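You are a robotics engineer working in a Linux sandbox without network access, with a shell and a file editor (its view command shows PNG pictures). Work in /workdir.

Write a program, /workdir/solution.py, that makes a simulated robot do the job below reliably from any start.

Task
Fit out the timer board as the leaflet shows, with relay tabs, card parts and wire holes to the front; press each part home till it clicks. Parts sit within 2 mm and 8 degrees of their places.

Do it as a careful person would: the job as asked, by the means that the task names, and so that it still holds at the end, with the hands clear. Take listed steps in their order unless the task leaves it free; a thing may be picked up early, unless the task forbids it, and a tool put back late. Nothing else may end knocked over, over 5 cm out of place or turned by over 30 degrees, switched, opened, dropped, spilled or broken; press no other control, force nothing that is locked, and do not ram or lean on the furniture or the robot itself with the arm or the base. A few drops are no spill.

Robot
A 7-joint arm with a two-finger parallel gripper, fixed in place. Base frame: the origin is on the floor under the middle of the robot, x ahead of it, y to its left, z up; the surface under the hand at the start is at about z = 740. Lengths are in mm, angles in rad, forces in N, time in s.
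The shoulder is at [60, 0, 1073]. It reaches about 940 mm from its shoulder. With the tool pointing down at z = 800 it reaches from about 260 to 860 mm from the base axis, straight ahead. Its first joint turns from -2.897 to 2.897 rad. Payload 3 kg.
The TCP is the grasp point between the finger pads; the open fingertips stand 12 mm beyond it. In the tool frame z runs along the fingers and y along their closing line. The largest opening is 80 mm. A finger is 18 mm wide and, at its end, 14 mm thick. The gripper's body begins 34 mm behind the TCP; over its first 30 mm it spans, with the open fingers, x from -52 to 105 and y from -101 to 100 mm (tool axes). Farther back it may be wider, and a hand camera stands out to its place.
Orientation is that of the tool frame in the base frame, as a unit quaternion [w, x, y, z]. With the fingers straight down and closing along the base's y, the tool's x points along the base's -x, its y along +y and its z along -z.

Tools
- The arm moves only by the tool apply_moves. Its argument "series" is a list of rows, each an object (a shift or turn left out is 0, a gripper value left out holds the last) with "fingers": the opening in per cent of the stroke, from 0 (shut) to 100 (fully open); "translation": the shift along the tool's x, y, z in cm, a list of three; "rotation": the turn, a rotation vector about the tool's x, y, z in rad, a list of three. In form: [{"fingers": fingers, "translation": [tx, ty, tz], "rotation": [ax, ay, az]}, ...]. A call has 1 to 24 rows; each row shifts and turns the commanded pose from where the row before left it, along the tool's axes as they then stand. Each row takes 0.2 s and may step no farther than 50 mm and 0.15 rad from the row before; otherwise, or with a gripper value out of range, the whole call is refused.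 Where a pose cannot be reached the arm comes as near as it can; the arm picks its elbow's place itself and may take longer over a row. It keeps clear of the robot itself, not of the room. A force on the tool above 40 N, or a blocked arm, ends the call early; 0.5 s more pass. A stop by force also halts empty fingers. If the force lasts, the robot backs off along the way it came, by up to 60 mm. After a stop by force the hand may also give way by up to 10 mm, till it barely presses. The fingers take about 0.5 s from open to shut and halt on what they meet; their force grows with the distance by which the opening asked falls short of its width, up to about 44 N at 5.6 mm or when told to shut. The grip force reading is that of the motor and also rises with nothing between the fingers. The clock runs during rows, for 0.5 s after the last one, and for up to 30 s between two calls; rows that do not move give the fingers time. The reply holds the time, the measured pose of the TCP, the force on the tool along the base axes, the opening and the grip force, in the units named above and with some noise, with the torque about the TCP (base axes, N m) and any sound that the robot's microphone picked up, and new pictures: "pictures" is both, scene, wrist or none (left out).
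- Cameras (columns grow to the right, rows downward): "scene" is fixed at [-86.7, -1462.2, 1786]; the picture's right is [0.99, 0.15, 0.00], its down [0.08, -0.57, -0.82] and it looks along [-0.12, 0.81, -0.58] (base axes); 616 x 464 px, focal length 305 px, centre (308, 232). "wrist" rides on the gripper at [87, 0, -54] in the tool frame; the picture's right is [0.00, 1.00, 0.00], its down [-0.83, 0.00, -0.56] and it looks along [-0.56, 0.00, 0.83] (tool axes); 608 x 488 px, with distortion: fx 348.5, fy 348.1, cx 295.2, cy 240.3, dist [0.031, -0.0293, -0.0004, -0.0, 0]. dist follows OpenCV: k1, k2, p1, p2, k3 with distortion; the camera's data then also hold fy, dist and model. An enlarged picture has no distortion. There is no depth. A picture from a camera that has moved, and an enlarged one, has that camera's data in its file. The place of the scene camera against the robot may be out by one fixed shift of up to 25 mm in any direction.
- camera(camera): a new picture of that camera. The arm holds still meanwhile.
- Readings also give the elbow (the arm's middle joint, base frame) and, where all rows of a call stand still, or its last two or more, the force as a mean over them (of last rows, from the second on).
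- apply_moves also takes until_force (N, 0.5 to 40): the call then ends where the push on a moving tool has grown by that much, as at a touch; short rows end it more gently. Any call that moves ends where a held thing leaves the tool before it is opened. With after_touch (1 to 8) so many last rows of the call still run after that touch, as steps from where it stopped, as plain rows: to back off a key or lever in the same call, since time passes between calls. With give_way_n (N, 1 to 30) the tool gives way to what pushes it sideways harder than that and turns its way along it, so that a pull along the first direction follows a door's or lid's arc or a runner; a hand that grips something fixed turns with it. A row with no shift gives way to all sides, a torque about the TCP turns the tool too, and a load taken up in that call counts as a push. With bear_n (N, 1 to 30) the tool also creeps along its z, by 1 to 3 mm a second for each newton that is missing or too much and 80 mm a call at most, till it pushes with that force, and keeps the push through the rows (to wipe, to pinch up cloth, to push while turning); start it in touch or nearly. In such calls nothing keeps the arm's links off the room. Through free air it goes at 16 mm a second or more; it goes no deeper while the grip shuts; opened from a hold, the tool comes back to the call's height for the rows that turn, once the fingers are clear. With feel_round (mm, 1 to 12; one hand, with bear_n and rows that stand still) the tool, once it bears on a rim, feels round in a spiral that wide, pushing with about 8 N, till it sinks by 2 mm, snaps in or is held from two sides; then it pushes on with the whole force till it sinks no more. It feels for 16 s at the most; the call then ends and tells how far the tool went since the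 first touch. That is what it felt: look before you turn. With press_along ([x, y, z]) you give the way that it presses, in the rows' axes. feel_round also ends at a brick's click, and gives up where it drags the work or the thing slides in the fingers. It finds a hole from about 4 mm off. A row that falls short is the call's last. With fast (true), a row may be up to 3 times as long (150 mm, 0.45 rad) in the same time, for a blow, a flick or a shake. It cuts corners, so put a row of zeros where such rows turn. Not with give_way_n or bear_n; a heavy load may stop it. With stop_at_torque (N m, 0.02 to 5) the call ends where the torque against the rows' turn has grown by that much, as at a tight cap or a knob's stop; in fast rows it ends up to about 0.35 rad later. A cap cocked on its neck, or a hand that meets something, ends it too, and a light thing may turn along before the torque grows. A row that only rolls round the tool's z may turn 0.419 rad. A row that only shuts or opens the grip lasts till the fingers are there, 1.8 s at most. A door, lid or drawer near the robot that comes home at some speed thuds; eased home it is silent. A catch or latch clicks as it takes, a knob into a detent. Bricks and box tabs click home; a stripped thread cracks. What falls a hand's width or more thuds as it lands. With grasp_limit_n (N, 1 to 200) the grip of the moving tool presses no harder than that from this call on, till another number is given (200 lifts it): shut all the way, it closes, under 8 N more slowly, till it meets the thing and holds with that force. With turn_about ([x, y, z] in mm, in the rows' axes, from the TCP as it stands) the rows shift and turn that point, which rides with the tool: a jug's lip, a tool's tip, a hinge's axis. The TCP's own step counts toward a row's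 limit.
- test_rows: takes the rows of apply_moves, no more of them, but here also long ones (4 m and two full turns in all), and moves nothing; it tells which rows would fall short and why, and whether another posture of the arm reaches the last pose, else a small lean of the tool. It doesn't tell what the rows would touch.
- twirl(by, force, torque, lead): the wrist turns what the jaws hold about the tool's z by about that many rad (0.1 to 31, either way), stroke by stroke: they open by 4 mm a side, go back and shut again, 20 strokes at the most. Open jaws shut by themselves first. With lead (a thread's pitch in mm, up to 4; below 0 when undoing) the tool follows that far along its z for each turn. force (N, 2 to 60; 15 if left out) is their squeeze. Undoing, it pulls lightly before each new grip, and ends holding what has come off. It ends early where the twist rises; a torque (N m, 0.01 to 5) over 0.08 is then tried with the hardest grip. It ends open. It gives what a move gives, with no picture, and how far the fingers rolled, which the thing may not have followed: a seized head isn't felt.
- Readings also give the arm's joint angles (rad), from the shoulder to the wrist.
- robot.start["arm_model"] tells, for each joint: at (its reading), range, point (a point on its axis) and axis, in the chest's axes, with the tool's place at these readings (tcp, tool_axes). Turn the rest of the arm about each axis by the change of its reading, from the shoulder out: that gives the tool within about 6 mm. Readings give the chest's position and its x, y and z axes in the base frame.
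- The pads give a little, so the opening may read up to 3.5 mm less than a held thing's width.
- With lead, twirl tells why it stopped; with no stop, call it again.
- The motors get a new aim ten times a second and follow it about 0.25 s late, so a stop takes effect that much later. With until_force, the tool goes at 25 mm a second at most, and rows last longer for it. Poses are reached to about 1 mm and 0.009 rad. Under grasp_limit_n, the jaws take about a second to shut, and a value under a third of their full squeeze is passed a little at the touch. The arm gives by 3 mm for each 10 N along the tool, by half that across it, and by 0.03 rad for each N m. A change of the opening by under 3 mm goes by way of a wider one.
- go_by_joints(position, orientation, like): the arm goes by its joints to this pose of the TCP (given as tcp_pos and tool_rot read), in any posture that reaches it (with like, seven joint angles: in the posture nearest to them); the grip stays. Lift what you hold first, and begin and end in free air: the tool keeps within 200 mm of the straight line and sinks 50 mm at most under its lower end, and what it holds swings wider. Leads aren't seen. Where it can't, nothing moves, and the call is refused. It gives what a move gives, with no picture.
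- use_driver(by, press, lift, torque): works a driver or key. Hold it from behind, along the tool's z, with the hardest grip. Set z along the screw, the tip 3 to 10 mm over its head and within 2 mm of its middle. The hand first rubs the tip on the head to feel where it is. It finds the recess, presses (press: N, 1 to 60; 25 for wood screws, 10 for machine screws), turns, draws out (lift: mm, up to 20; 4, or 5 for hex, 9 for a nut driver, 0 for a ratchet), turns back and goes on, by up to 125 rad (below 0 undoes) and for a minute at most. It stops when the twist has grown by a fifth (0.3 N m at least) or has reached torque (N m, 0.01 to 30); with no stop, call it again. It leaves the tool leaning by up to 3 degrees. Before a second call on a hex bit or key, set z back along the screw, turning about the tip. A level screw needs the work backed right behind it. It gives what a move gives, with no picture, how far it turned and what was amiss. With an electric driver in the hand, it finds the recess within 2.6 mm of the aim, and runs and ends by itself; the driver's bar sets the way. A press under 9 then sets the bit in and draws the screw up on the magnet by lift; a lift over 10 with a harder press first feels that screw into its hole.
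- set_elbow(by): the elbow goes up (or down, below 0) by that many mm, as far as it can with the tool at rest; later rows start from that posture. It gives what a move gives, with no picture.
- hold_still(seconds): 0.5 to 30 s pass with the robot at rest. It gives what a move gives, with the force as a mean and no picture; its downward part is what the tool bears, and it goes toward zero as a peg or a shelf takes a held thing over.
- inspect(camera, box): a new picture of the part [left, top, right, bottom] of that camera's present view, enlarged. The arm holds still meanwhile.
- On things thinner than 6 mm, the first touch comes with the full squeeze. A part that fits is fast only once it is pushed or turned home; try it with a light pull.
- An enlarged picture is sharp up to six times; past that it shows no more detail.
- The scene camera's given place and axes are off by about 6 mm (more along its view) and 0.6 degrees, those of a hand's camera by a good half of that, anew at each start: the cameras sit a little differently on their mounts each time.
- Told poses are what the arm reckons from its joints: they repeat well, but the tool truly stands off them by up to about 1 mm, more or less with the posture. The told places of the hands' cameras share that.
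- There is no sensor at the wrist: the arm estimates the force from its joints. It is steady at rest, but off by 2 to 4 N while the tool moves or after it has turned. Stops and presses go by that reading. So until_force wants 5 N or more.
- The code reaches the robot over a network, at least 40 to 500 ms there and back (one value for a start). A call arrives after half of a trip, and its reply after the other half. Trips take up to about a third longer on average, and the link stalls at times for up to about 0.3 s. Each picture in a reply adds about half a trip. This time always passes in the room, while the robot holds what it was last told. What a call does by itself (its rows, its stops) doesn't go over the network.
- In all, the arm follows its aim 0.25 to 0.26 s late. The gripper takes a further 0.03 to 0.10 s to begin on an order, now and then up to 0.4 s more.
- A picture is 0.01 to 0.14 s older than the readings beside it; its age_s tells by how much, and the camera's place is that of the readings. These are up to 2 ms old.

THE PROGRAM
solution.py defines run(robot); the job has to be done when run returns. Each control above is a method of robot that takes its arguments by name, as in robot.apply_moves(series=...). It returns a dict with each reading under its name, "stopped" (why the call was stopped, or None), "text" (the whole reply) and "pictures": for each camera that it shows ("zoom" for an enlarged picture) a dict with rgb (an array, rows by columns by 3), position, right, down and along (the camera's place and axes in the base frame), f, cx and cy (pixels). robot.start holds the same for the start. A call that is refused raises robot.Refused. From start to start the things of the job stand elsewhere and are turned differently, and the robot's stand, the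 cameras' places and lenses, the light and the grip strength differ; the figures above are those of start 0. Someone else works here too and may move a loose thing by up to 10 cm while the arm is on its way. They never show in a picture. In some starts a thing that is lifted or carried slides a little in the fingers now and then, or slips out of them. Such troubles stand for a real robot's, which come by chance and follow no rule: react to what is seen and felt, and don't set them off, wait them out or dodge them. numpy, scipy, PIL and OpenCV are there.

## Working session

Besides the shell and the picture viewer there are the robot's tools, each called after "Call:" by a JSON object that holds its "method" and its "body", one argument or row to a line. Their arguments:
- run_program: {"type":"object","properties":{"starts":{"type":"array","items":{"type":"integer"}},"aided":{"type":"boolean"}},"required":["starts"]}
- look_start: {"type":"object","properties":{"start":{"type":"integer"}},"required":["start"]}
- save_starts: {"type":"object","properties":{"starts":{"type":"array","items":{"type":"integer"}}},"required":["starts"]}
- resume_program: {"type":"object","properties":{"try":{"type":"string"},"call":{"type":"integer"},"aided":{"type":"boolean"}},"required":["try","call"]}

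Start 0 reads:
clock: 0.0
tcp_pos: [543.4, -73.1, 1087.0]
tool_rot: [0.001, -0.001, 1.0, 0.0]
force: [0.0, 0.0, 0.0]
torque: [0.0, 0.0, 0.0]
finger_gap: 80.0
grip_force: 0.1
joint angles: [-0.03, -0.188, -0.115, 2.239, -0.024, 1.087, -0.133]
elbow: [80.8, -9.9, 1399.0]
chest position: [-0.1, -0.2, 1072.8]
chest axes: [[1.0, 0.0, 0.0], [0.0, 1.0, 0.0], [0.0, 0.0, 1.0]]
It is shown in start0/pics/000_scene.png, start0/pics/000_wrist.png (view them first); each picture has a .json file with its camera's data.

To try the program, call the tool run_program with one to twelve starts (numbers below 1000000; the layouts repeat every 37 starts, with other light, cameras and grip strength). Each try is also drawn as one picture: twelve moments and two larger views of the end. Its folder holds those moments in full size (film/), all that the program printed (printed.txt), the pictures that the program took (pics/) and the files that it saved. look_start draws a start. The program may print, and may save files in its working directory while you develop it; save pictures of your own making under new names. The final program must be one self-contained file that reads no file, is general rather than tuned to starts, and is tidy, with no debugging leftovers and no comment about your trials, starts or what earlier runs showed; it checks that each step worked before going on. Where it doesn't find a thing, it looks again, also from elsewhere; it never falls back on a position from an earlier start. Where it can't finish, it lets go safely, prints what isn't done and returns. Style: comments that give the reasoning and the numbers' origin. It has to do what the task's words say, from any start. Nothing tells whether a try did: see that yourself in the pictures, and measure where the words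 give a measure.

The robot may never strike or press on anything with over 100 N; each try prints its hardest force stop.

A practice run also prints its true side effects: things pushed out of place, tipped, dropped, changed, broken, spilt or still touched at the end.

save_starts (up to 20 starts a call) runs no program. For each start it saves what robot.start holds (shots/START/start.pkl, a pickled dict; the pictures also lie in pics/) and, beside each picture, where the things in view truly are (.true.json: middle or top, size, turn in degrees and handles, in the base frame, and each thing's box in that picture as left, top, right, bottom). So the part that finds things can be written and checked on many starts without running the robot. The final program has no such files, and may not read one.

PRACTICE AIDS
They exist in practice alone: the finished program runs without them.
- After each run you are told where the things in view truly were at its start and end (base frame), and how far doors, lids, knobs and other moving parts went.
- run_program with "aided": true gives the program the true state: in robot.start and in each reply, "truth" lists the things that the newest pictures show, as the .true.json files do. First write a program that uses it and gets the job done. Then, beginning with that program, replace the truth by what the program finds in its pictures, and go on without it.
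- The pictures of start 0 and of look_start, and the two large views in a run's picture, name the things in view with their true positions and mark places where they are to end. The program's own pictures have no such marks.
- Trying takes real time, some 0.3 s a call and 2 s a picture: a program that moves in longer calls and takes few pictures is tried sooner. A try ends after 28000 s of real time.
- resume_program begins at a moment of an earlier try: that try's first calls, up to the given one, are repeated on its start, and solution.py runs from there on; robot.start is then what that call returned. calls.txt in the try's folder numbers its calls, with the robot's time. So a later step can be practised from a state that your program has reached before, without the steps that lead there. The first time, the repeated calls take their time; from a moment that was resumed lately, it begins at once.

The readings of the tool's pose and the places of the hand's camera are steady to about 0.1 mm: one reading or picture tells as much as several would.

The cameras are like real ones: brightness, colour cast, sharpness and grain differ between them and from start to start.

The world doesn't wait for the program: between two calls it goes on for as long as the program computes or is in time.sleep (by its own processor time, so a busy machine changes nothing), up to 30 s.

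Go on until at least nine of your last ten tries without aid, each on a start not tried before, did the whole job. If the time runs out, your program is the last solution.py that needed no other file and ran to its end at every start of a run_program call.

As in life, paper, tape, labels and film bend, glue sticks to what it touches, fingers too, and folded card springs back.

```bash
cd /workdir; ls -laR . | head -50; cat start0/pics/*.json; nproc; free -g; python3 -c "import cv2,scipy,numpy;print(cv2.__version__,scipy.__version__,numpy.__version__)"; pip list 2>/dev/null
```

```text
.:
total 16
drwxr-xr-x  4 agent agent 4096 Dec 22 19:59 .
drwxr-xr-x 22 root  root  4096 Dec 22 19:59 ..
drwxr-xr-x  2 agent agent 4096 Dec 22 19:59 pics
drwxr-xr-x  3 agent agent 4096 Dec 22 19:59 start0

./pics:
total 8
drwxr-xr-x 2 agent agent 4096 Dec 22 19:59 .
drwxr-xr-x 4 agent agent 4096 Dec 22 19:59 ..

./start0:
total 12
drwxr-xr-x 3 agent agent 4096 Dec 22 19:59 .
drwxr-xr-x 4 agent agent 4096 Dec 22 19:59 ..
drwxr-xr-x 2 agent agent 4096 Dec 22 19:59 pics

./start0/pics:
total 900
drwxr-xr-x 2 agent agent   4096 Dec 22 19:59 .
drwxr-xr-x 3 agent agent   4096 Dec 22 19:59 ..
-rw-r--r-- 1 agent agent    196 Jan  1  1970 000_scene.json
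-rw-r--r-- 1 agent agent 492337 Jan  1  1970 000_scene.png
-rw-r--r-- 1 agent agent    270 Jan  1  1970 000_wrist.json
-rw-r--r-- 1 agent agent 408488 Jan  1  1970 000_wrist.png
{"position": [-86.7, -1462.2, 1786.0], "right": [0.9893, 0.1457, 0.0], "down": [0.084, -0.5701, -0.8173], "along": [-0.1191, 0.8086, -0.5763], "f": 304.7, "cx": 308.0, "cy": 232.0, "age_s": 0.076}{"position": [456.3, -73.5, 1140.5], "right": [-0.0015, 1.0, -0.0003], "down": [0.8264, 0.0014, 0.5632], "along": [0.5632, 0.0007, -0.8264], "f": 348.5, "cx": 295.2, "cy": 240.3, "fy": 348.1, "dist": [0.031, -0.0293, -0.0004, -0.0, 0], "model": "radial", "age_s": 0.054}2
               total        used        free      shared  buff/cache   available
Mem:               3           0           3           0           0           3
Swap:              0           0           0
4.12.0 1.16.1 2.3.5
```

View /workdir/start0/pics/000_scene.png

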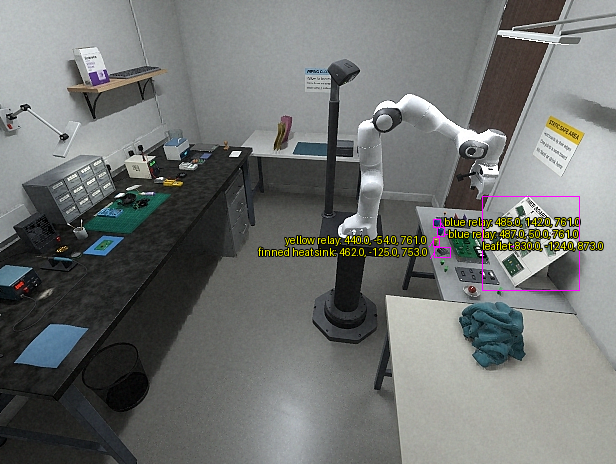

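View /workdir/start0/pics/000_wrist.png

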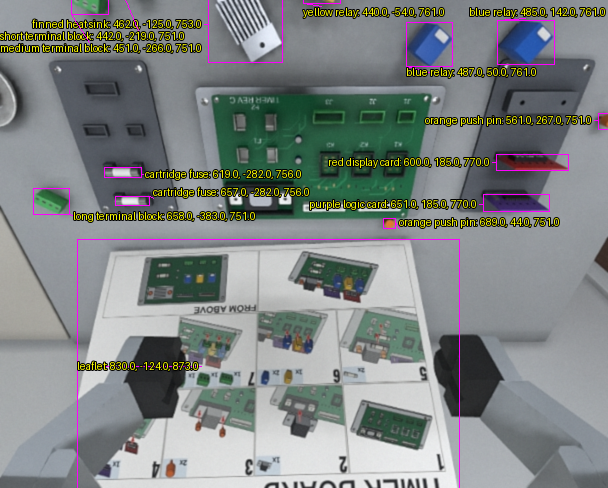

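Call:
{"method": "save_starts", "body": {
  "starts": [0,1,2,3,4,5,6,7,8,9,10,11,12,13,14,15,16,17,18,19]
}}

```text
shots/0: start.pkl, pics/000_scene.true.json, pics/000_wrist.true.json
shots/1: start.pkl, pics/000_scene.true.json, pics/000_wrist.true.json
shots/2: start.pkl, pics/000_scene.true.json, pics/000_wrist.true.json
shots/3: start.pkl, pics/000_scene.true.json, pics/000_wrist.true.json
shots/4: start.pkl, pics/000_scene.true.json, pics/000_wrist.true.json
shots/5: start.pkl, pics/000_scene.true.json, pics/000_wrist.true.json
shots/6: start.pkl, pics/000_scene.true.json, pics/000_wrist.true.json
shots/7: start.pkl, pics/000_scene.true.json, pics/000_wrist.true.json
shots/8: start.pkl, pics/000_scene.true.json, pics/000_wrist.true.json
shots/9: start.pkl, pics/000_scene.true.json, pics/000_wrist.true.json
shots/10: start.pkl, pics/000_scene.true.json, pics/000_wrist.true.json
shots/11: start.pkl, pics/000_scene.true.json, pics/000_wrist.true.json
shots/12: start.pkl, pics/000_scene.true.json, pics/000_wrist.true.json
shots/13: start.pkl, pics/000_scene.true.json, pics/000_wrist.true.json
shots/14: start.pkl, pics/000_scene.true.json, pics/000_wrist.true.json
shots/15: start.pkl, pics/000_scene.true.json, pics/000_wrist.true.json
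shots/16: start.pkl, pics/000_scene.true.json, pics/000_wrist.true.json
shots/17: start.pkl, pics/000_scene.true.json, pics/000_wrist.true.json
shots/18: start.pkl, pics/000_scene.true.json, pics/000_wrist.true.json
shots/19: start.pkl, pics/000_scene.true.json, pics/000_wrist.true.json
```

Call:
{"method": "look_start", "body": {
  "start": 1
}}

```text
clock: 0.0
tcp_pos: [92.3, 518.3, 1023.9]
tool_rot: [-0.002, 0.001, 1.0, 0.0]
force: [0.0, 0.0, 0.0]
torque: [0.0, 0.0, 0.0]
finger_gap: 80.0
grip_force: 0.0
joint angles: [1.473, -0.03, 0.033, 2.234, 0.005, 0.939, 1.506]
elbow: [63.8, 73.0, 1390.9]
chest position: [-0.2, -0.0, 1073.0]
chest axes: [[1.0, 0.0, 0.0], [0.0, 1.0, 0.0], [0.0, 0.0, 1.0]]
pictures: runs/002_start1/pics/000_scene.png, runs/002_start1/pics/000_wrist.png
```

```bash
cd /workdir; cat shots/0/pics/000_wrist.true.json; echo; cat shots/0/pics/000_scene.true.json; echo; ls shots/0/pics; python3 -c "
import pickle
d=pickle.load(open('shots/0/start.pkl','rb'))
for k,v in d.items():
    if k=='pictures':
        for c,p in v.items(): print(c,{a:(b if a!='rgb' else b.shape) for a,b in p.items()})
    else: print(k,v)
"
```

```text
{"time_s": 0.0, "things": [{"name": "finned heat sink", "centre": [462.0, -125.0, 753.0], "size": [76.0, 36.0, 26.0], "yaw": 29.0, "tilt": 0, "foot_top_z": [740.0, 766.0], "box": [208, -18, 282, 62]}, {"name": "orange push pin", "centre": [561.0, 267.0, 751.0], "size": [13.0, 13.0, 23.0], "yaw": -4.0, "tilt": 0, "foot_top_z": [740.0, 763.0], "box": [598, 113, 616, 129]}, {"name": "orange push pin", "centre": [689.0, 44.0, 751.0], "size": [13.0, 13.0, 23.0], "yaw": 135.0, "tilt": 0, "foot_top_z": [740.0, 763.0], "box": [383, 218, 395, 228]}, {"name": "red display card", "centre": [600.0, 185.0, 770.0], "size": [56.0, 7.0, 50.0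], "yaw": -90.0, "tilt": 4, "foot_top_z": [745.0, 795.0], "box": [496, 154, 568, 170]}, {"name": "purple logic card", "centre": [651.0, 185.0, 770.0], "size": [56.0, 5.0, 50.0], "yaw": -90.0, "tilt": 3, "foot_top_z": [745.0, 795.0], "box": [483, 194, 549, 211]}, {"name": "cartridge fuse", "centre": [657.0, -282.0, 756.0], "size": [38.0, 10.0, 10.0], "yaw": -90.0, "tilt": 11, "foot_top_z": [750.0, 762.0], "box": [115, 196, 149, 205]}, {"name": "cartridge fuse", "centre": [619.0, -282.0, 756.0], "size": [38.0, 10.0, 10.0], "yaw": -90.0, "tilt": 11, "foot_top_z": [750.0, 762.0], "box": [104, 167, 141, 177]}, {"name": "blue relay", "centre": [485.0, 142.0, 761.0], "size": [22.0, 28.0, 41.0], "yaw": -124.0, "tilt": 0, "foot_top_z": [740.0, 781.0], "box": [497, 20, 554, 64]}, {"name": "yellow relay", "centre": [440.0, -54.0, 761.0], "size": [22.0, 28.0, 41.0], "yaw": -18.0, "tilt": 0, "foot_top_z": [740.0, 781.0], "box": [303, -18, 340, 3]}, {"name": "blue relay", "centre": [487.0, 50.0, 761.0], "size": [22.0, 28.0, 41.0], "yaw": -124.0, "tilt": 0, "foot_top_z": [740.0, 781.0], "box": [406, 22, 452, 66]}, {"name": "short terminal block", "centre": [442.0, -219.0, 751.0], "size": [15.0, 13.0, 23.0], "yaw": 95.0, "tilt": 0, "foot_top_z": [740.0, 763.0], "box": [125, -18, 152, -1]}, {"name": "medium terminal block", "centre": [451.0, -266.0, 751.0], "size": [23.0, 13.0, 23.0], "yaw": -112.0, "tilt": 0, "foot_top_z": [740.0, 763.0], "box": [71, -13, 108, 14]}, {"name": "long terminal block", "centre": [658.0, -383.0, 751.0], "size": [30.0, 13.0, 23.0], "yaw": 55.0, "tilt": 0, "foot_top_z": [740.0, 763.0], "box": [33, 188, 69, 214]}, {"name": "leaflet", "centre": [830.0, -124.0, 873.0], "size": [420.0, 193.0, 265.0], "yaw": -87.0, "tilt": 0, "foot_top_z": [740.0, 1005.0], "box": [77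, 239, 459, 497]}]}
{"time_s": 0.0, "things": [{"name": "finned heat sink", "centre": [462.0, -125.0, 753.0], "size": [76.0, 36.0, 26.0], "yaw": 29.0, "tilt": 0, "foot_top_z": [740.0, 766.0], "box": [434, 247, 450, 257]}, {"name": "orange push pin", "centre": [561.0, 267.0, 751.0], "size": [13.0, 13.0, 23.0], "yaw": -4.0, "tilt": 0, "foot_top_z": [740.0, 763.0]}, {"name": "orange push pin", "centre": [689.0, 44.0, 751.0], "size": [13.0, 13.0, 23.0], "yaw": 135.0, "tilt": 0, "foot_top_z": [740.0, 763.0]}, {"name": "red display card", "centre": [600.0, 185.0, 770.0], "size": [56.0, 7.0, 50.0], "yaw": -90.0, "tilt": 4, "foot_top_z": [745.0, 795.0]}, {"name": "purple logic card", "centre": [651.0, 185.0, 770.0], "size": [56.0, 5.0, 50.0], "yaw": -90.0, "tilt": 3, "foot_top_z": [745.0, 795.0]}, {"name": "cartridge fuse", "centre": [657.0, -282.0, 756.0], "size": [38.0, 10.0, 10.0], "yaw": -90.0, "tilt": 11, "foot_top_z": [750.0, 762.0]}, {"name": "cartridge fuse", "centre": [619.0, -282.0, 756.0], "size": [38.0, 10.0, 10.0], "yaw": -90.0, "tilt": 11, "foot_top_z": [750.0, 762.0]}, {"name": "blue relay", "centre": [485.0, 142.0, 761.0], "size": [22.0, 28.0, 41.0], "yaw": -124.0, "tilt": 0, "foot_top_z": [740.0, 781.0], "box": [433, 219, 440, 227]}, {"name": "yellow relay", "centre": [440.0, -54.0, 761.0], "size": [22.0, 28.0, 41.0], "yaw": -18.0, "tilt": 0, "foot_top_z": [740.0, 781.0], "box": [433, 237, 439, 246]}, {"name": "blue relay", "centre": [487.0, 50.0, 761.0], "size": [22.0, 28.0, 41.0], "yaw": -124.0, "tilt": 0, "foot_top_z": [740.0, 781.0], "box": [437, 227, 444, 236]}, {"name": "short terminal block", "centre": [442.0, -219.0, 751.0], "size": [15.0, 13.0, 23.0], "yaw": 95.0, "tilt": 0, "foot_top_z": [740.0, 763.0]}, {"name": "medium terminal block", "centre": [451.0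, -266.0, 751.0], "size": [23.0, 13.0, 23.0], "yaw": -112.0, "tilt": 0, "foot_top_z": [740.0, 763.0]}, {"name": "long terminal block", "centre": [658.0, -383.0, 751.0], "size": [30.0, 13.0, 23.0], "yaw": 55.0, "tilt": 0, "foot_top_z": [740.0, 763.0]}, {"name": "leaflet", "centre": [830.0, -124.0, 873.0], "size": [420.0, 193.0, 265.0], "yaw": -87.0, "tilt": 0, "foot_top_z": [740.0, 1005.0], "box": [482, 196, 579, 290]}]}
000_scene.json
000_scene.png
000_scene.true.json
000_wrist.json
000_wrist.png
000_wrist.true.json
stopped None
text clock: 0.0
tcp_pos: [543.4, -73.1, 1087.0]
tool_rot: [0.001, -0.001, 1.0, 0.0]
force: [0.0, 0.0, 0.0]
torque: [0.0, 0.0, 0.0]
finger_gap: 80.0
grip_force: 0.1
joint angles: [-0.03, -0.188, -0.115, 2.239, -0.024, 1.087, -0.133]
elbow: [80.8, -9.9, 1399.0]
chest position: [-0.1, -0.2, 1072.8]
chest axes: [[1.0, 0.0, 0.0], [0.0, 1.0, 0.0], [0.0, 0.0, 1.0]]
clock 0.0
tcp_pos [543.4, -73.1, 1087.0]
tool_rot [0.001, -0.001, 1.0, 0.0]
force [0.0, 0.0, 0.0]
torque [0.0, 0.0, 0.0]
finger_gap 80.0
grip_force 0.1
joint angles [-0.03, -0.188, -0.115, 2.239, -0.024, 1.087, -0.133]
elbow [80.8, -9.9, 1399.0]
chest position [-0.1, -0.2, 1072.8]
chest axes [[1.0, 0.0, 0.0], [0.0, 1.0, 0.0], [0.0, 0.0, 1.0]]
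scene {'position': array([  -86.7, -1462.2,  1786. ]), 'right': array([0.9893, 0.1457, 0.    ]), 'down': array([ 0.084 , -0.5701, -0.8173]), 'along': array([-0.1191,  0.8086, -0.5763]), 'f': 304.7, 'cx': 308.0, 'cy': 232.0, 'age_s': 0.076, 'rgb': (464, 616, 3)}
wrist {'position': array([ 456.3,  -73.5, 1140.5]), 'right': array([-1.5e-03,  1.0e+00, -3.0e-04]), 'down': array([0.8264, 0.0014, 0.5632]), 'along': array([ 5.632e-01,  7.000e-04, -8.264e-01]), 'f': 348.5, 'cx': 295.2, 'cy': 240.3, 'fy': 348.1, 'dist': array([ 0.031 , -0.0293, -0.0004, -0.    ,  0.    ]), 'model': 'radial', 'age_s': 0.054, 'rgb': (488, 608, 3)}
arm_model {'at': [-0.03002, -0.1878, -0.11467, 2.23943, -0.02356, 1.08804, -0.13265], 'range': [[-2.86234, 2.86234], [-1.72788, 1.72788], [-2.86234, 2.86234], [0.10472, 3.03687], [-2.86234, 2.86234], [-0.57596, 3.12414], [-3.64774, 2.07694]], 'point': [[60.0, 0.0, 0.0], [60.0, 0.0, 0.0], [1.0, 1.8, 310.4], [81.2, -10.1, 325.7], [456.2, -61.7, 220.8], [456.2, -61.7, 220.8], [543.5, -73.2, 113.9]], 'axis': [[0.0, 0.0, 1.0], [0.0301, 0.9995, 0.0], [-0.1866, 0.0056, 0.9824], [0.1422, 0.9896, 0.0214], [0.8784, -0.1162, -0.4635], [0.1314, 0.9913, 0.0004], [0.0009, 0.0003, -1.0]], 'slides': [False, False, False, False, False, False, False], 'tcp': [543.6, -73.2, 13.9], 'tool_axes': [[-1.0, -0.0009, -0.0009], [-0.0009, 1.0, 0.0003], [0.0009, 0.0003, -1.0]]}
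```

View /workdir/runs/002_start1/pics/000_scene.png

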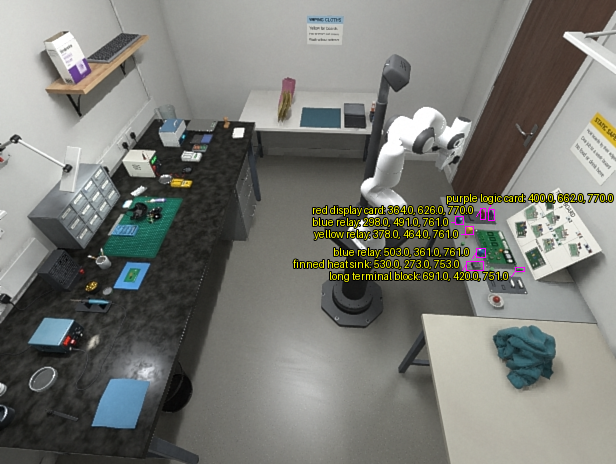

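View /workdir/runs/002_start1/pics/000_wrist.png

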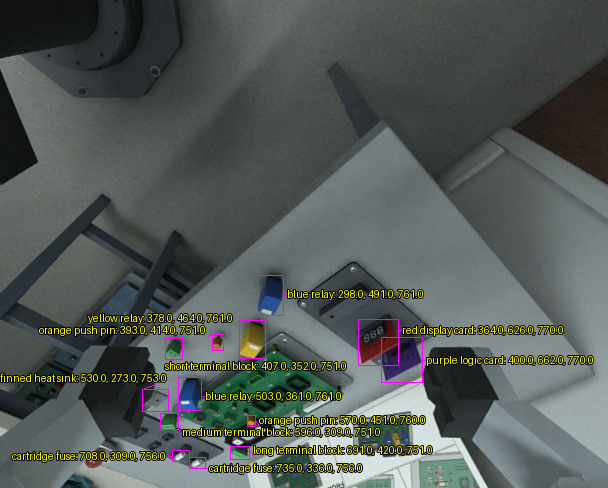

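Call:
{"method": "save_starts", "body": {
  "starts": [20,21,22,23,24,25,26,27,28,29,30,31,32,33,34,35,36]
}}

```text
shots/20: start.pkl, pics/000_scene.true.json, pics/000_wrist.true.json
shots/21: start.pkl, pics/000_scene.true.json, pics/000_wrist.true.json
shots/22: start.pkl, pics/000_scene.true.json, pics/000_wrist.true.json
shots/23: start.pkl, pics/000_scene.true.json, pics/000_wrist.true.json
shots/24: start.pkl, pics/000_scene.true.json, pics/000_wrist.true.json
shots/25: start.pkl, pics/000_scene.true.json, pics/000_wrist.true.json
shots/26: start.pkl, pics/000_scene.true.json, pics/000_wrist.true.json
shots/27: start.pkl, pics/000_scene.true.json, pics/000_wrist.true.json
shots/28: start.pkl, pics/000_scene.true.json, pics/000_wrist.true.json
shots/29: start.pkl, pics/000_scene.true.json, pics/000_wrist.true.json
shots/30: start.pkl, pics/000_scene.true.json, pics/000_wrist.true.json
shots/31: start.pkl, pics/000_scene.true.json, pics/000_wrist.true.json
shots/32: start.pkl, pics/000_scene.true.json, pics/000_wrist.true.json
shots/33: start.pkl, pics/000_scene.true.json, pics/000_wrist.true.json
shots/34: start.pkl, pics/000_scene.true.json, pics/000_wrist.true.json
shots/35: start.pkl, pics/000_scene.true.json, pics/000_wrist.true.json
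shots/36: start.pkl, pics/000_scene.true.json, pics/000_wrist.true.json
```

```bash
cd /workdir; mkdir -p tmp; cat > tmp/mont.py <<'E'
import pickle,cv2,numpy as np,json
for g in range(0,37,9):
    ims=[]
    for s in range(g,g+9):
        try: d=pickle.load(open(f'shots/{s}/start.pkl','rb'))
        except: ims.append(np.zeros((488,608,3),np.uint8)); continue
        im=d['pictures']['wrist']['rgb'][:,:,::-1].copy()
        cv2.putText(im,str(s),(5,30),0,1,(0,255,255),2)
        ims.append(im)
    cv2.imwrite(f'tmp/m{g}.jpg',np.vstack([np.hstack(ims[i:i+3]) for i in (0,3,6)]))
for s in range(37):
    d=pickle.load(open(f'shots/{s}/start.pkl','rb'))
    t=json.load(open(f'shots/{s}/pics/000_scene.true.json'))['things']
    L=[x for x in t if x['name']=='leaflet']
    print(s,d['tcp_pos'],d['tool_rot'],d['pictures']['scene']['position'],len(t),L[0]['centre'] if L else None,L[0]['yaw'] if L else None, d['pictures']['wrist']['f'],d['chest position'])
E
python3 tmp/mont.py
```

```text
0 [543.4, -73.1, 1087.0] [0.001, -0.001, 1.0, 0.0] [  -86.7 -1462.2  1786. ] 14 [830.0, -124.0, 873.0] -87.0 348.5 [-0.1, -0.2, 1072.8]
1 [92.3, 518.3, 1023.9] [-0.002, 0.001, 1.0, 0.0] [  664.8 -1007.7  2124.9] 13 None None 348.5 [-0.2, -0.0, 1073.0]
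2 [315.7, 461.8, 1095.0] [0.001, 0.0, 1.0, 0.0] [-1108.3   907.7  1740.9] 13 None None 348.5 [0.1, -0.1, 1073.0]
3 [396.5, 86.0, 1031.2] [-0.001, 0.001, 1.0, 0.0] [-1022.9   616.8  2069.5] 13 None None 348.5 [0.0, 0.1, 1072.9]
4 [344.0, 442.1, 1078.3] [0.0, 0.0, 1.0, 0.0] [  504.8 -1485.1  2138.5] 14 [681.0, 504.0, 873.0] -46.0 348.5 [0.0, -0.1, 1073.0]
5 [312.7, 456.6, 994.0] [0.0, 0.0, 1.0, 0.0] [  738.3 -1217.3  2087.4] 13 [691.0, 612.0, 873.0] -39.0 348.5 [0.1, 0.1, 1073.1]
6 [210.5, 429.5, 1067.3] [0.0, 0.0, 1.0, 0.0] [   98.9 -1788.7  1791. ] 12 None None 348.5 [-0.0, 0.0, 1073.1]
7 [499.3, 209.4, 1053.2] [0.0, 0.0, 1.0, 0.0] [-785.2 1469.8 2037.1] 13 None None 348.5 [0.2, -0.1, 1073.0]
8 [400.0, 93.0, 1065.7] [-0.001, 0.001, 1.0, 0.0] [ -658.5 -1633.5  1773.6] 11 None None 348.5 [-0.1, 0.1, 1072.9]
9 [270.9, 486.0, 1082.2] [0.0, 0.0, 1.0, 0.0] [  448.6 -1247.7  2288.4] 11 None None 348.5 [-0.1, 0.1, 1073.1]
10 [333.4, 397.0, 1078.4] [0.0, 0.001, 1.0, 0.0] [ 734.4 -688.4 2237.6] 13 [679.0, 515.0, 873.0] -43.0 348.5 [-0.0, 0.0, 1073.1]
11 [395.6, 128.4, 1000.7] [0.0, 0.0, 1.0, 0.0] [-755.2  644.7 2290.7] 8 None None 348.5 [-0.2, 0.1, 1073.0]
12 [163.0, 383.5, 1023.4] [0.0, -0.001, 1.0, 0.0] [  209.4 -2014.2  2158.9] 12 None None 348.5 [-0.1, 0.1, 1072.9]
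13 [513.0, 30.5, 1078.1] [0.001, -0.001, 1.0, 0.0] [-571.6  469.3 2302.1] 11 None None 348.5 [-0.0, -0.1, 1072.9]
14 [447.6, 271.5, 1067.7] [0.0, 0.0, 1.0, 0.0] [ -116.  -1787.2  1987.2] 14 [716.0, 486.0, 873.0] -44.0 348.5 [-0.2, -0.2, 1072.8]
15 [363.1, 426.1, 1037.9] [0.0, 0.0, 1.0, 0.001] [   -8.8 -1709.   1990.3] 13 None None 348.5 [-0.2, 0.1, 1073.0]
16 [474.5, 53.1, 1035.1] [0.0, 0.0, 1.0, 0.0] [-984.3  640.4 2205.4] 14 None None 348.5 [0.1, 0.1, 1072.9]
17 [287.5, 413.7, 988.9] [0.0, -0.001, 1.0, 0.0] [-1242.9   656.2  2115.4] 16 [548.0, 724.0, 873.0] -45.0 348.5 [-0.1, 0.0, 1073.0]
18 [229.7, 320.5, 1014.8] [0.0, 0.001, 1.0, 0.0] [   10.4 -1686.8  2132.6] 12 None None 348.5 [-0.0, 0.1, 1073.0]
19 [457.3, -43.3, 1062.1] [0.0, -0.001, 1.0, -0.002] [  952.2 -1122.3  1915.3] 9 None None 348.5 [-0.2, 0.0, 1072.9]
20 [462.6, -98.9, 1022.9] [0.0, 0.0, 1.0, 0.0] [-1704.2   529.4  2011.9] 11 None None 348.5 [0.0, 0.1, 1072.9]
21 [379.6, 302.2, 1065.0] [0.0, 0.002, 1.0, 0.0] [-1249.7   748.4  1854.4] 14 None None 348.5 [-0.0, 0.2, 1073.0]
22 [115.2, 388.0, 1043.9] [0.001, 0.0, 1.0, 0.001] [  335.  -1845.9  2218.9] 12 None None 348.5 [-0.0, -0.0, 1072.9]
23 [399.2, 392.5, 1009.2] [0.0, -0.001, 1.0, 0.0] [ -194.4 -1521.7  2228.8] 13 [774.0, 491.0, 873.0] -45.0 348.5 [-0.1, -0.1, 1073.0]
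24 [460.4, -29.5, 1007.7] [0.0, 0.0, 1.0, 0.0] [-748.   604.6 2261.8] 10 None None 348.5 [-0.1, -0.0, 1073.0]
25 [368.5, 315.1, 1053.7] [0.0, -0.001, 1.0, 0.001] [  388.2 -1404.1  2115.6] 14 [629.0, 562.0, 873.0] -47.0 348.5 [0.1, -0.1, 1073.2]
26 [405.4, 180.4, 1092.8] [0.0, 0.0, 1.0, 0.0] [-1084.7   555.5  2191.4] 13 None None 348.5 [-0.2, -0.2, 1073.0]
27 [312.3, 398.8, 1095.8] [0.001, -0.002, 1.0, 0.0] [-1061.6   865.6  1792. ] 13 None None 348.5 [0.1, 0.1, 1073.1]
28 [96.2, 390.8, 1038.4] [0.0, 0.0, 1.0, 0.0] [  502.  -1740.8  2247.9] 13 None None 348.5 [-0.1, -0.0, 1073.0]
29 [430.2, 34.6, 1026.6] [0.0, 0.0, 1.0, 0.0] [ -875.6 -1413.1  2007.7] 11 None None 348.5 [-0.1, 0.2, 1072.9]
30 [248.1, 371.0, 1024.7] [0.0, 0.001, 1.0, 0.0] [  872.4 -1434.8  1821.7] 12 None None 348.5 [0.1, 0.0, 1073.0]
31 [208.6, 369.2, 1033.2] [0.0, 0.0, 1.0, 0.0] [-999.  1042.9 1741.6] 13 None None 348.5 [0.0, -0.1, 1073.0]
32 [326.9, 454.3, 1083.0] [0.0, 0.0, 1.0, 0.0] [  948.3 -1398.3  2231.3] 13 None None 348.5 [-0.0, -0.2, 1073.0]
33 [427.6, 229.3, 1051.3] [0.0, 0.0, 1.0, 0.0] [1153.8 -898.9 1851.1] 12 None None 348.5 [0.0, -0.1, 1073.1]
34 [456.1, 36.2, 995.2] [0.0, 0.0, 1.0, 0.0] [-1025.7   881.   1764. ] 9 None None 348.5 [-0.1, -0.2, 1073.0]
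35 [427.7, 279.6, 1028.5] [0.0, 0.0, 1.0, 0.0] [   56.7 -1528.2  2173.8] 13 [710.0, 522.0, 873.0] -47.0 348.5 [0.1, -0.0, 1073.1]
36 [433.1, 219.0, 1075.4] [0.0, 0.0, 1.0, 0.0] [-1013.4   984.6  1855.8] 14 None None 348.5 [-0.0, -0.0, 1073.2]
```

View /workdir/tmp/m0.jpg

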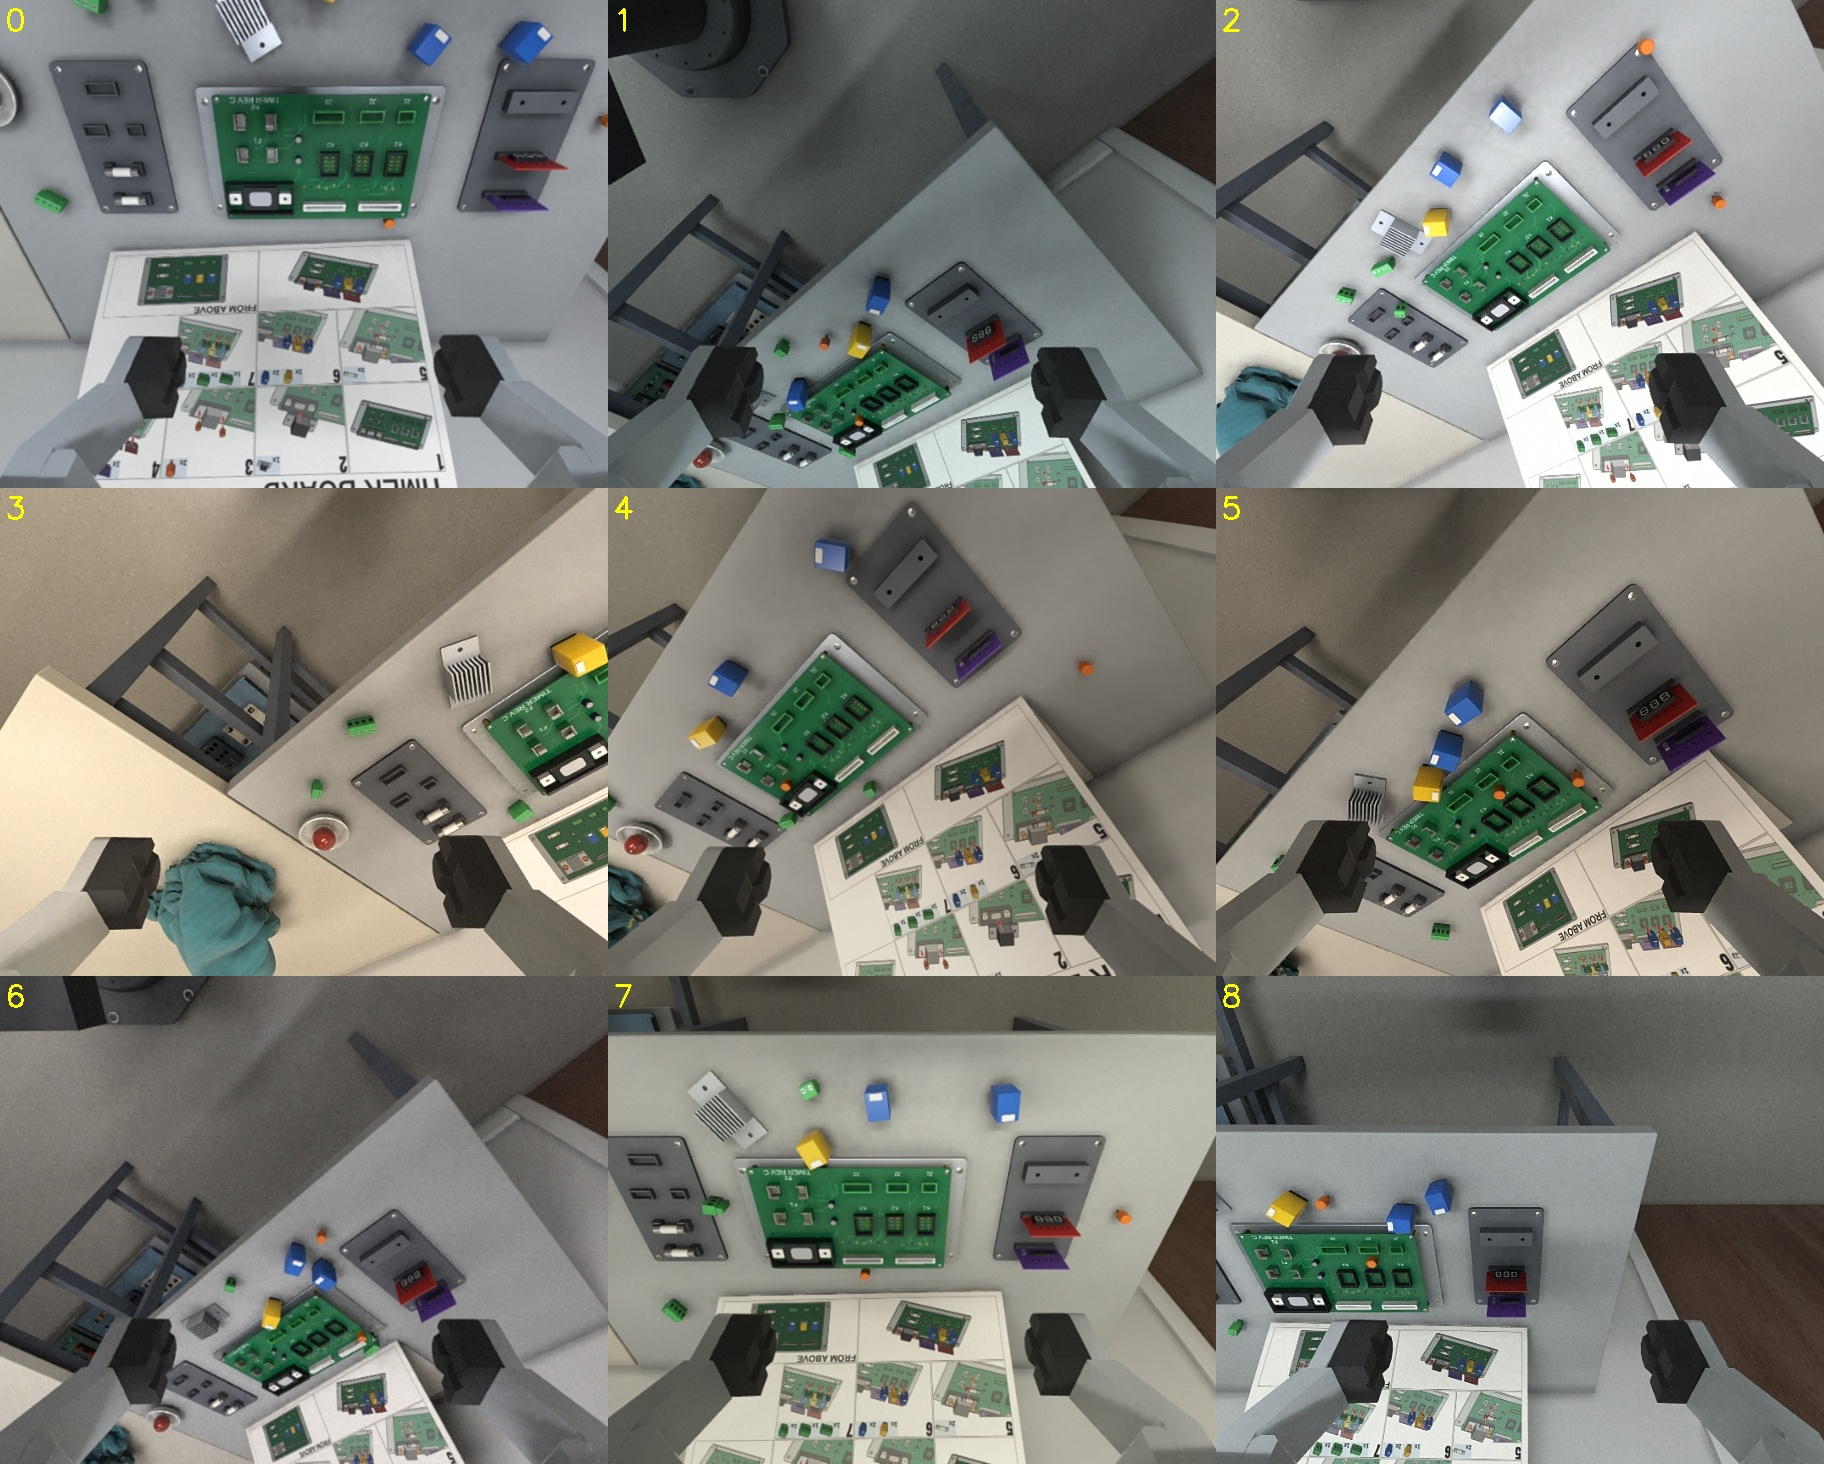

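View /workdir/tmp/m9.jpg

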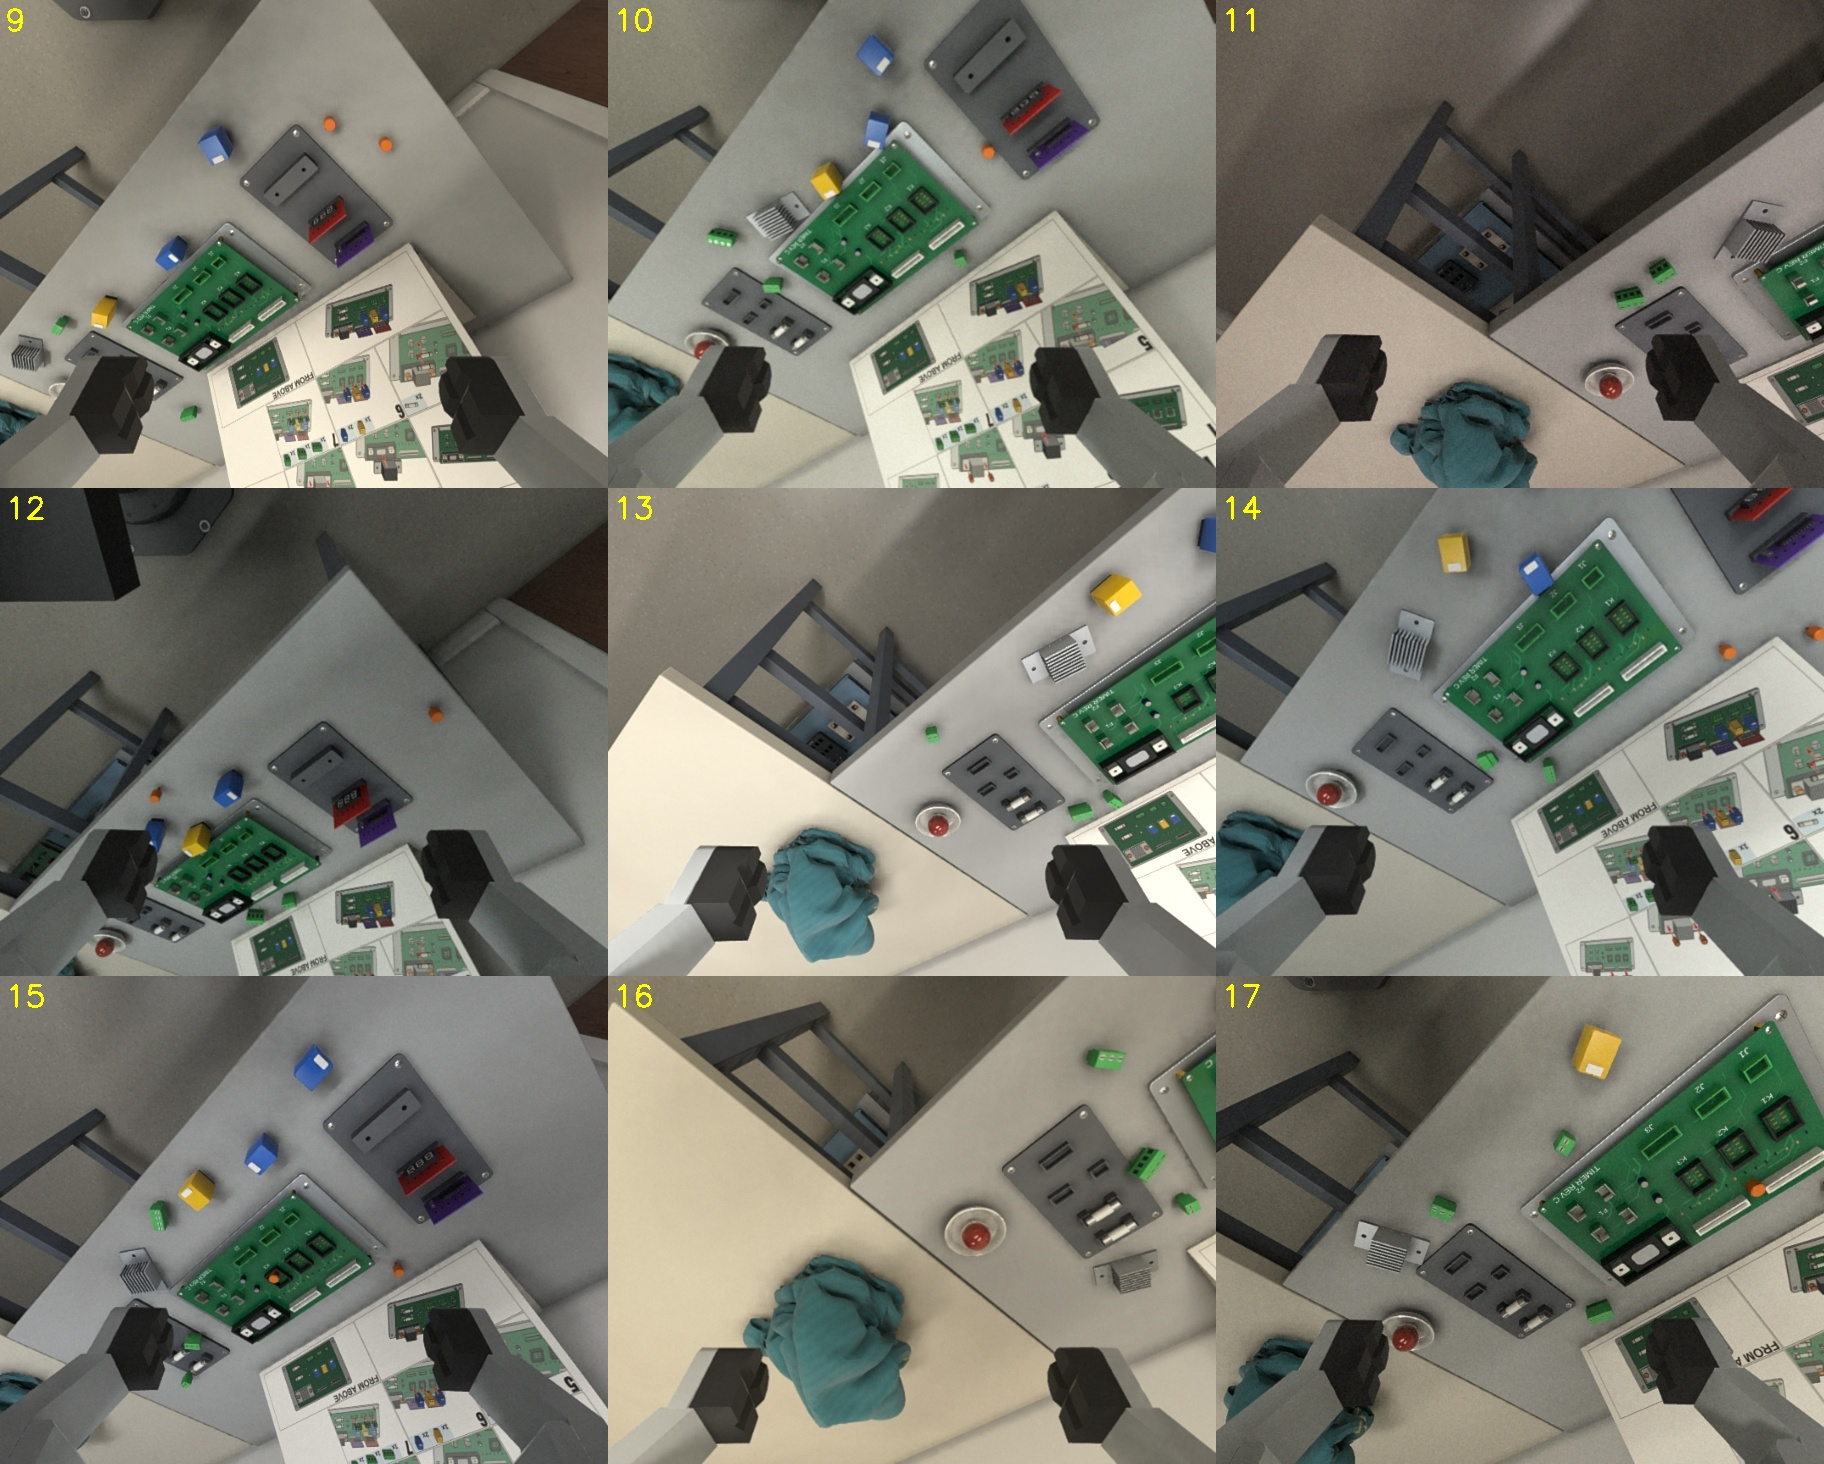

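```bash
cd /workdir; ls
```

```text
pics
runs
shots
start0
tmp
```

```bash
cd /workdir; cat > tmp/tab.py <<'E'
import json,numpy as np
from collections import defaultdict
S=defaultdict(list)
for s in range(37):
    t=json.load(open(f'shots/{s}/pics/000_scene.true.json'))['things']+json.load(open(f'shots/{s}/pics/000_wrist.true.json'))['things']
    u={}
    for x in t: u[(x['name'],tuple(x['centre']))]=x
    for x in u.values(): S[x['name']].append((s,x))
for n,l in S.items():
    print(n,len(l),set(tuple(x['size']) for s,x in l))
    print('   z',sorted(set((tuple(x['foot_top_z']),x['tilt']) for s,x in l)))
    r=[np.hypot(*x['centre'][:2]) for s,x in l]; print('   r',min(r),max(r))
    print('   keys',set(k for s,x in l for k in x))
E
python3 tmp/tab.py
```

```text
finned heat sink 37 {(76.0, 36.0, 26.0)}
   z [((740.0, 766.0), 0)]
   r 462.46729614103526 846.8211145218334
   keys {'box', 'tilt', 'yaw', 'foot_top_z', 'name', 'size', 'centre'}
orange push pin 52 {(13.0, 13.0, 23.0)}
   z [((740.0, 763.0), 0), ((743.0, 759.0), 90), ((745.0, 768.0), 0), ((745.0, 768.0), 180), ((746.0, 769.0), 0), ((748.0, 771.0), 0), ((748.0, 771.0), 1)]
   r 450.34764349333506 872.8115489611718
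   keys {'box', 'tilt', 'yaw', 'foot_top_z', 'name', 'size', 'centre'}
red display card 37 {(56.0, 7.0, 50.0)}
   z [((745.0, 795.0), 4)]
   r 601.332686621973 786.3237246834157
   keys {'box', 'tilt', 'yaw', 'foot_top_z', 'name', 'size', 'centre'}
purple logic card 36 {(56.0, 5.0, 50.0)}
   z [((745.0, 795.0), 3)]
   r 652.1663898116799 835.038322473885
   keys {'box', 'tilt', 'yaw', 'foot_top_z', 'name', 'size', 'centre'}
cartridge fuse 70 {(38.0, 10.0, 10.0)}
   z [((750.0, 762.0), 11)]
   r 632.6902875815307 893.2424083080696
   keys {'box', 'tilt', 'yaw', 'foot_top_z', 'name', 'size', 'centre'}
blue relay 74 {(22.0, 28.0, 41.0)}
   z [((740.0, 781.0), 0)]
   r 466.79867180616526 658.7116212729209
   keys {'box', 'tilt', 'yaw', 'foot_top_z', 'name', 'size', 'centre'}
yellow relay 37 {(22.0, 28.0, 41.0)}
   z [((740.0, 781.0), 0)]
   r 443.3012519720647 671.5631020239275
   keys {'box', 'tilt', 'yaw', 'foot_top_z', 'name', 'size', 'centre'}
short terminal block 30 {(15.0, 13.0, 23.0)}
   z [((740.0, 753.0), 90), ((740.0, 763.0), 0), ((745.0, 768.0), 0)]
   r 452.1349356110408 877.8775541042156
   keys {'box', 'tilt', 'yaw', 'foot_top_z', 'name', 'size', 'centre'}
medium terminal block 27 {(23.0, 13.0, 23.0)}
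   z [((740.0, 753.0), 90), ((740.0, 763.0), 0), ((740.0, 763.0), 90), ((745.0, 768.0), 0)]
   r 466.85436701395435 906.7535497586982
   keys {'box', 'tilt', 'yaw', 'foot_top_z', 'name', 'size', 'centre'}
long terminal block 35 {(30.0, 13.0, 23.0)}
   z [((739.0, 770.0), 14), ((740.0, 763.0), 0), ((746.0, 769.0), 0)]
   r 495.0979701028878 916.4245740921617
   keys {'box', 'tilt', 'yaw', 'foot_top_z', 'name', 'size', 'centre'}
leaflet 9 {(420.0, 193.0, 265.0)}
   z [((740.0, 1005.0), 0)]
   r 839.2115347157712 923.0520028687441
   keys {'box', 'tilt', 'yaw', 'foot_top_z', 'name', 'size', 'centre'}
red trackball ball 7 {(34.0, 34.0, 34.0)}
   z [((747.0, 781.0), 0)]
   r 622.1543216919738 756.9841477864645
   keys {'box', 'tilt', 'yaw', 'foot_top_z', 'name', 'size', 'centre'}
small white dish 6 {(70.0, 68.0, 19.0)}
   z [((740.0, 759.0), 0)]
   r 622.1543216919738 756.9841477864645
   keys {'box', 'tilt', 'yaw', 'foot_top_z', 'name', 'size', 'centre'}Traceback (most recent call last):
  File "/workdir/tmp/tab.py", line 10, in <module>
    print(n,len(l),set(tuple(x['size']) for s,x in l))
                   ~~~^^^^^^^^^^^^^^^^^^^^^^^^^^^^^^^
  File "/workdir/tmp/tab.py", line 10, in <genexpr>
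    print(n,len(l),set(tuple(x['size']) for s,x in l))
                             ~^^^^^^^^
KeyError: 'size'
```

```bash
cd /workdir; cat > solution.py <<'E'
import numpy as np, pickle
from scipy.spatial.transform import Rotation as Rot
def q2R(q): return Rot.from_quat([q[1],q[2],q[3],q[0]]).as_matrix()
def R2q(R):
    q=Rot.from_matrix(R).as_quat(); return [float(q[3]),float(q[0]),float(q[1]),float(q[2])]
def down(yaw): return Rot.from_euler('z',yaw).as_matrix()@np.diag([-1.,1,-1])
def run(robot):
    log=[]
    st=dict(r=robot.start)
    def go(p,R,pic='wrist'):
        r=st['r']; p0=np.array(r['tcp_pos']); R0=q2R(r['tool_rot'])
        rv=Rot.from_matrix(R0.T@R).as_rotvec(); n=int(max(np.linalg.norm(p-p0)/40,np.linalg.norm(rv)/0.13))+1
        rows=[]; Rc=R0
        for i in range(n):
            rows.append(dict(translation=list(map(float,Rc.T@(p-p0)/n/10)),rotation=list(map(float,rv/n))))
            Rc=Rc@Rot.from_rotvec(rv/n).as_matrix()
        r=robot.apply_moves(series=rows+[{},{}],pictures=pic); st['r']=r; print(r['text']); log.append(r); return r
    def zoom(box):
        r=robot.inspect(camera='wrist',box=box); print(r['text'],{k:(v if k!='rgb' else v.shape) for k,v in r['pictures']['zoom'].items()}); log.append(r)
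    # leaflet
    R=down(0)@Rot.from_euler('y',-0.35).as_matrix()
    go(np.array([640,-110,1060.]),R)
    for b in ([0,0,304,244],[304,0,608,244],[0,200,304,444],[304,200,608,444],[150,100,454,344]): zoom(b)
    # board from above
    R=down(0)@Rot.from_euler('y',0.59).as_matrix()
    go(np.array([560,-100,960.]),R)
    zoom([150,60,454,304])
    go(np.array([470,-100,900.]),R)
    pickle.dump(log,open('log.pkl','wb'))
E
```

```text
(no output)
```

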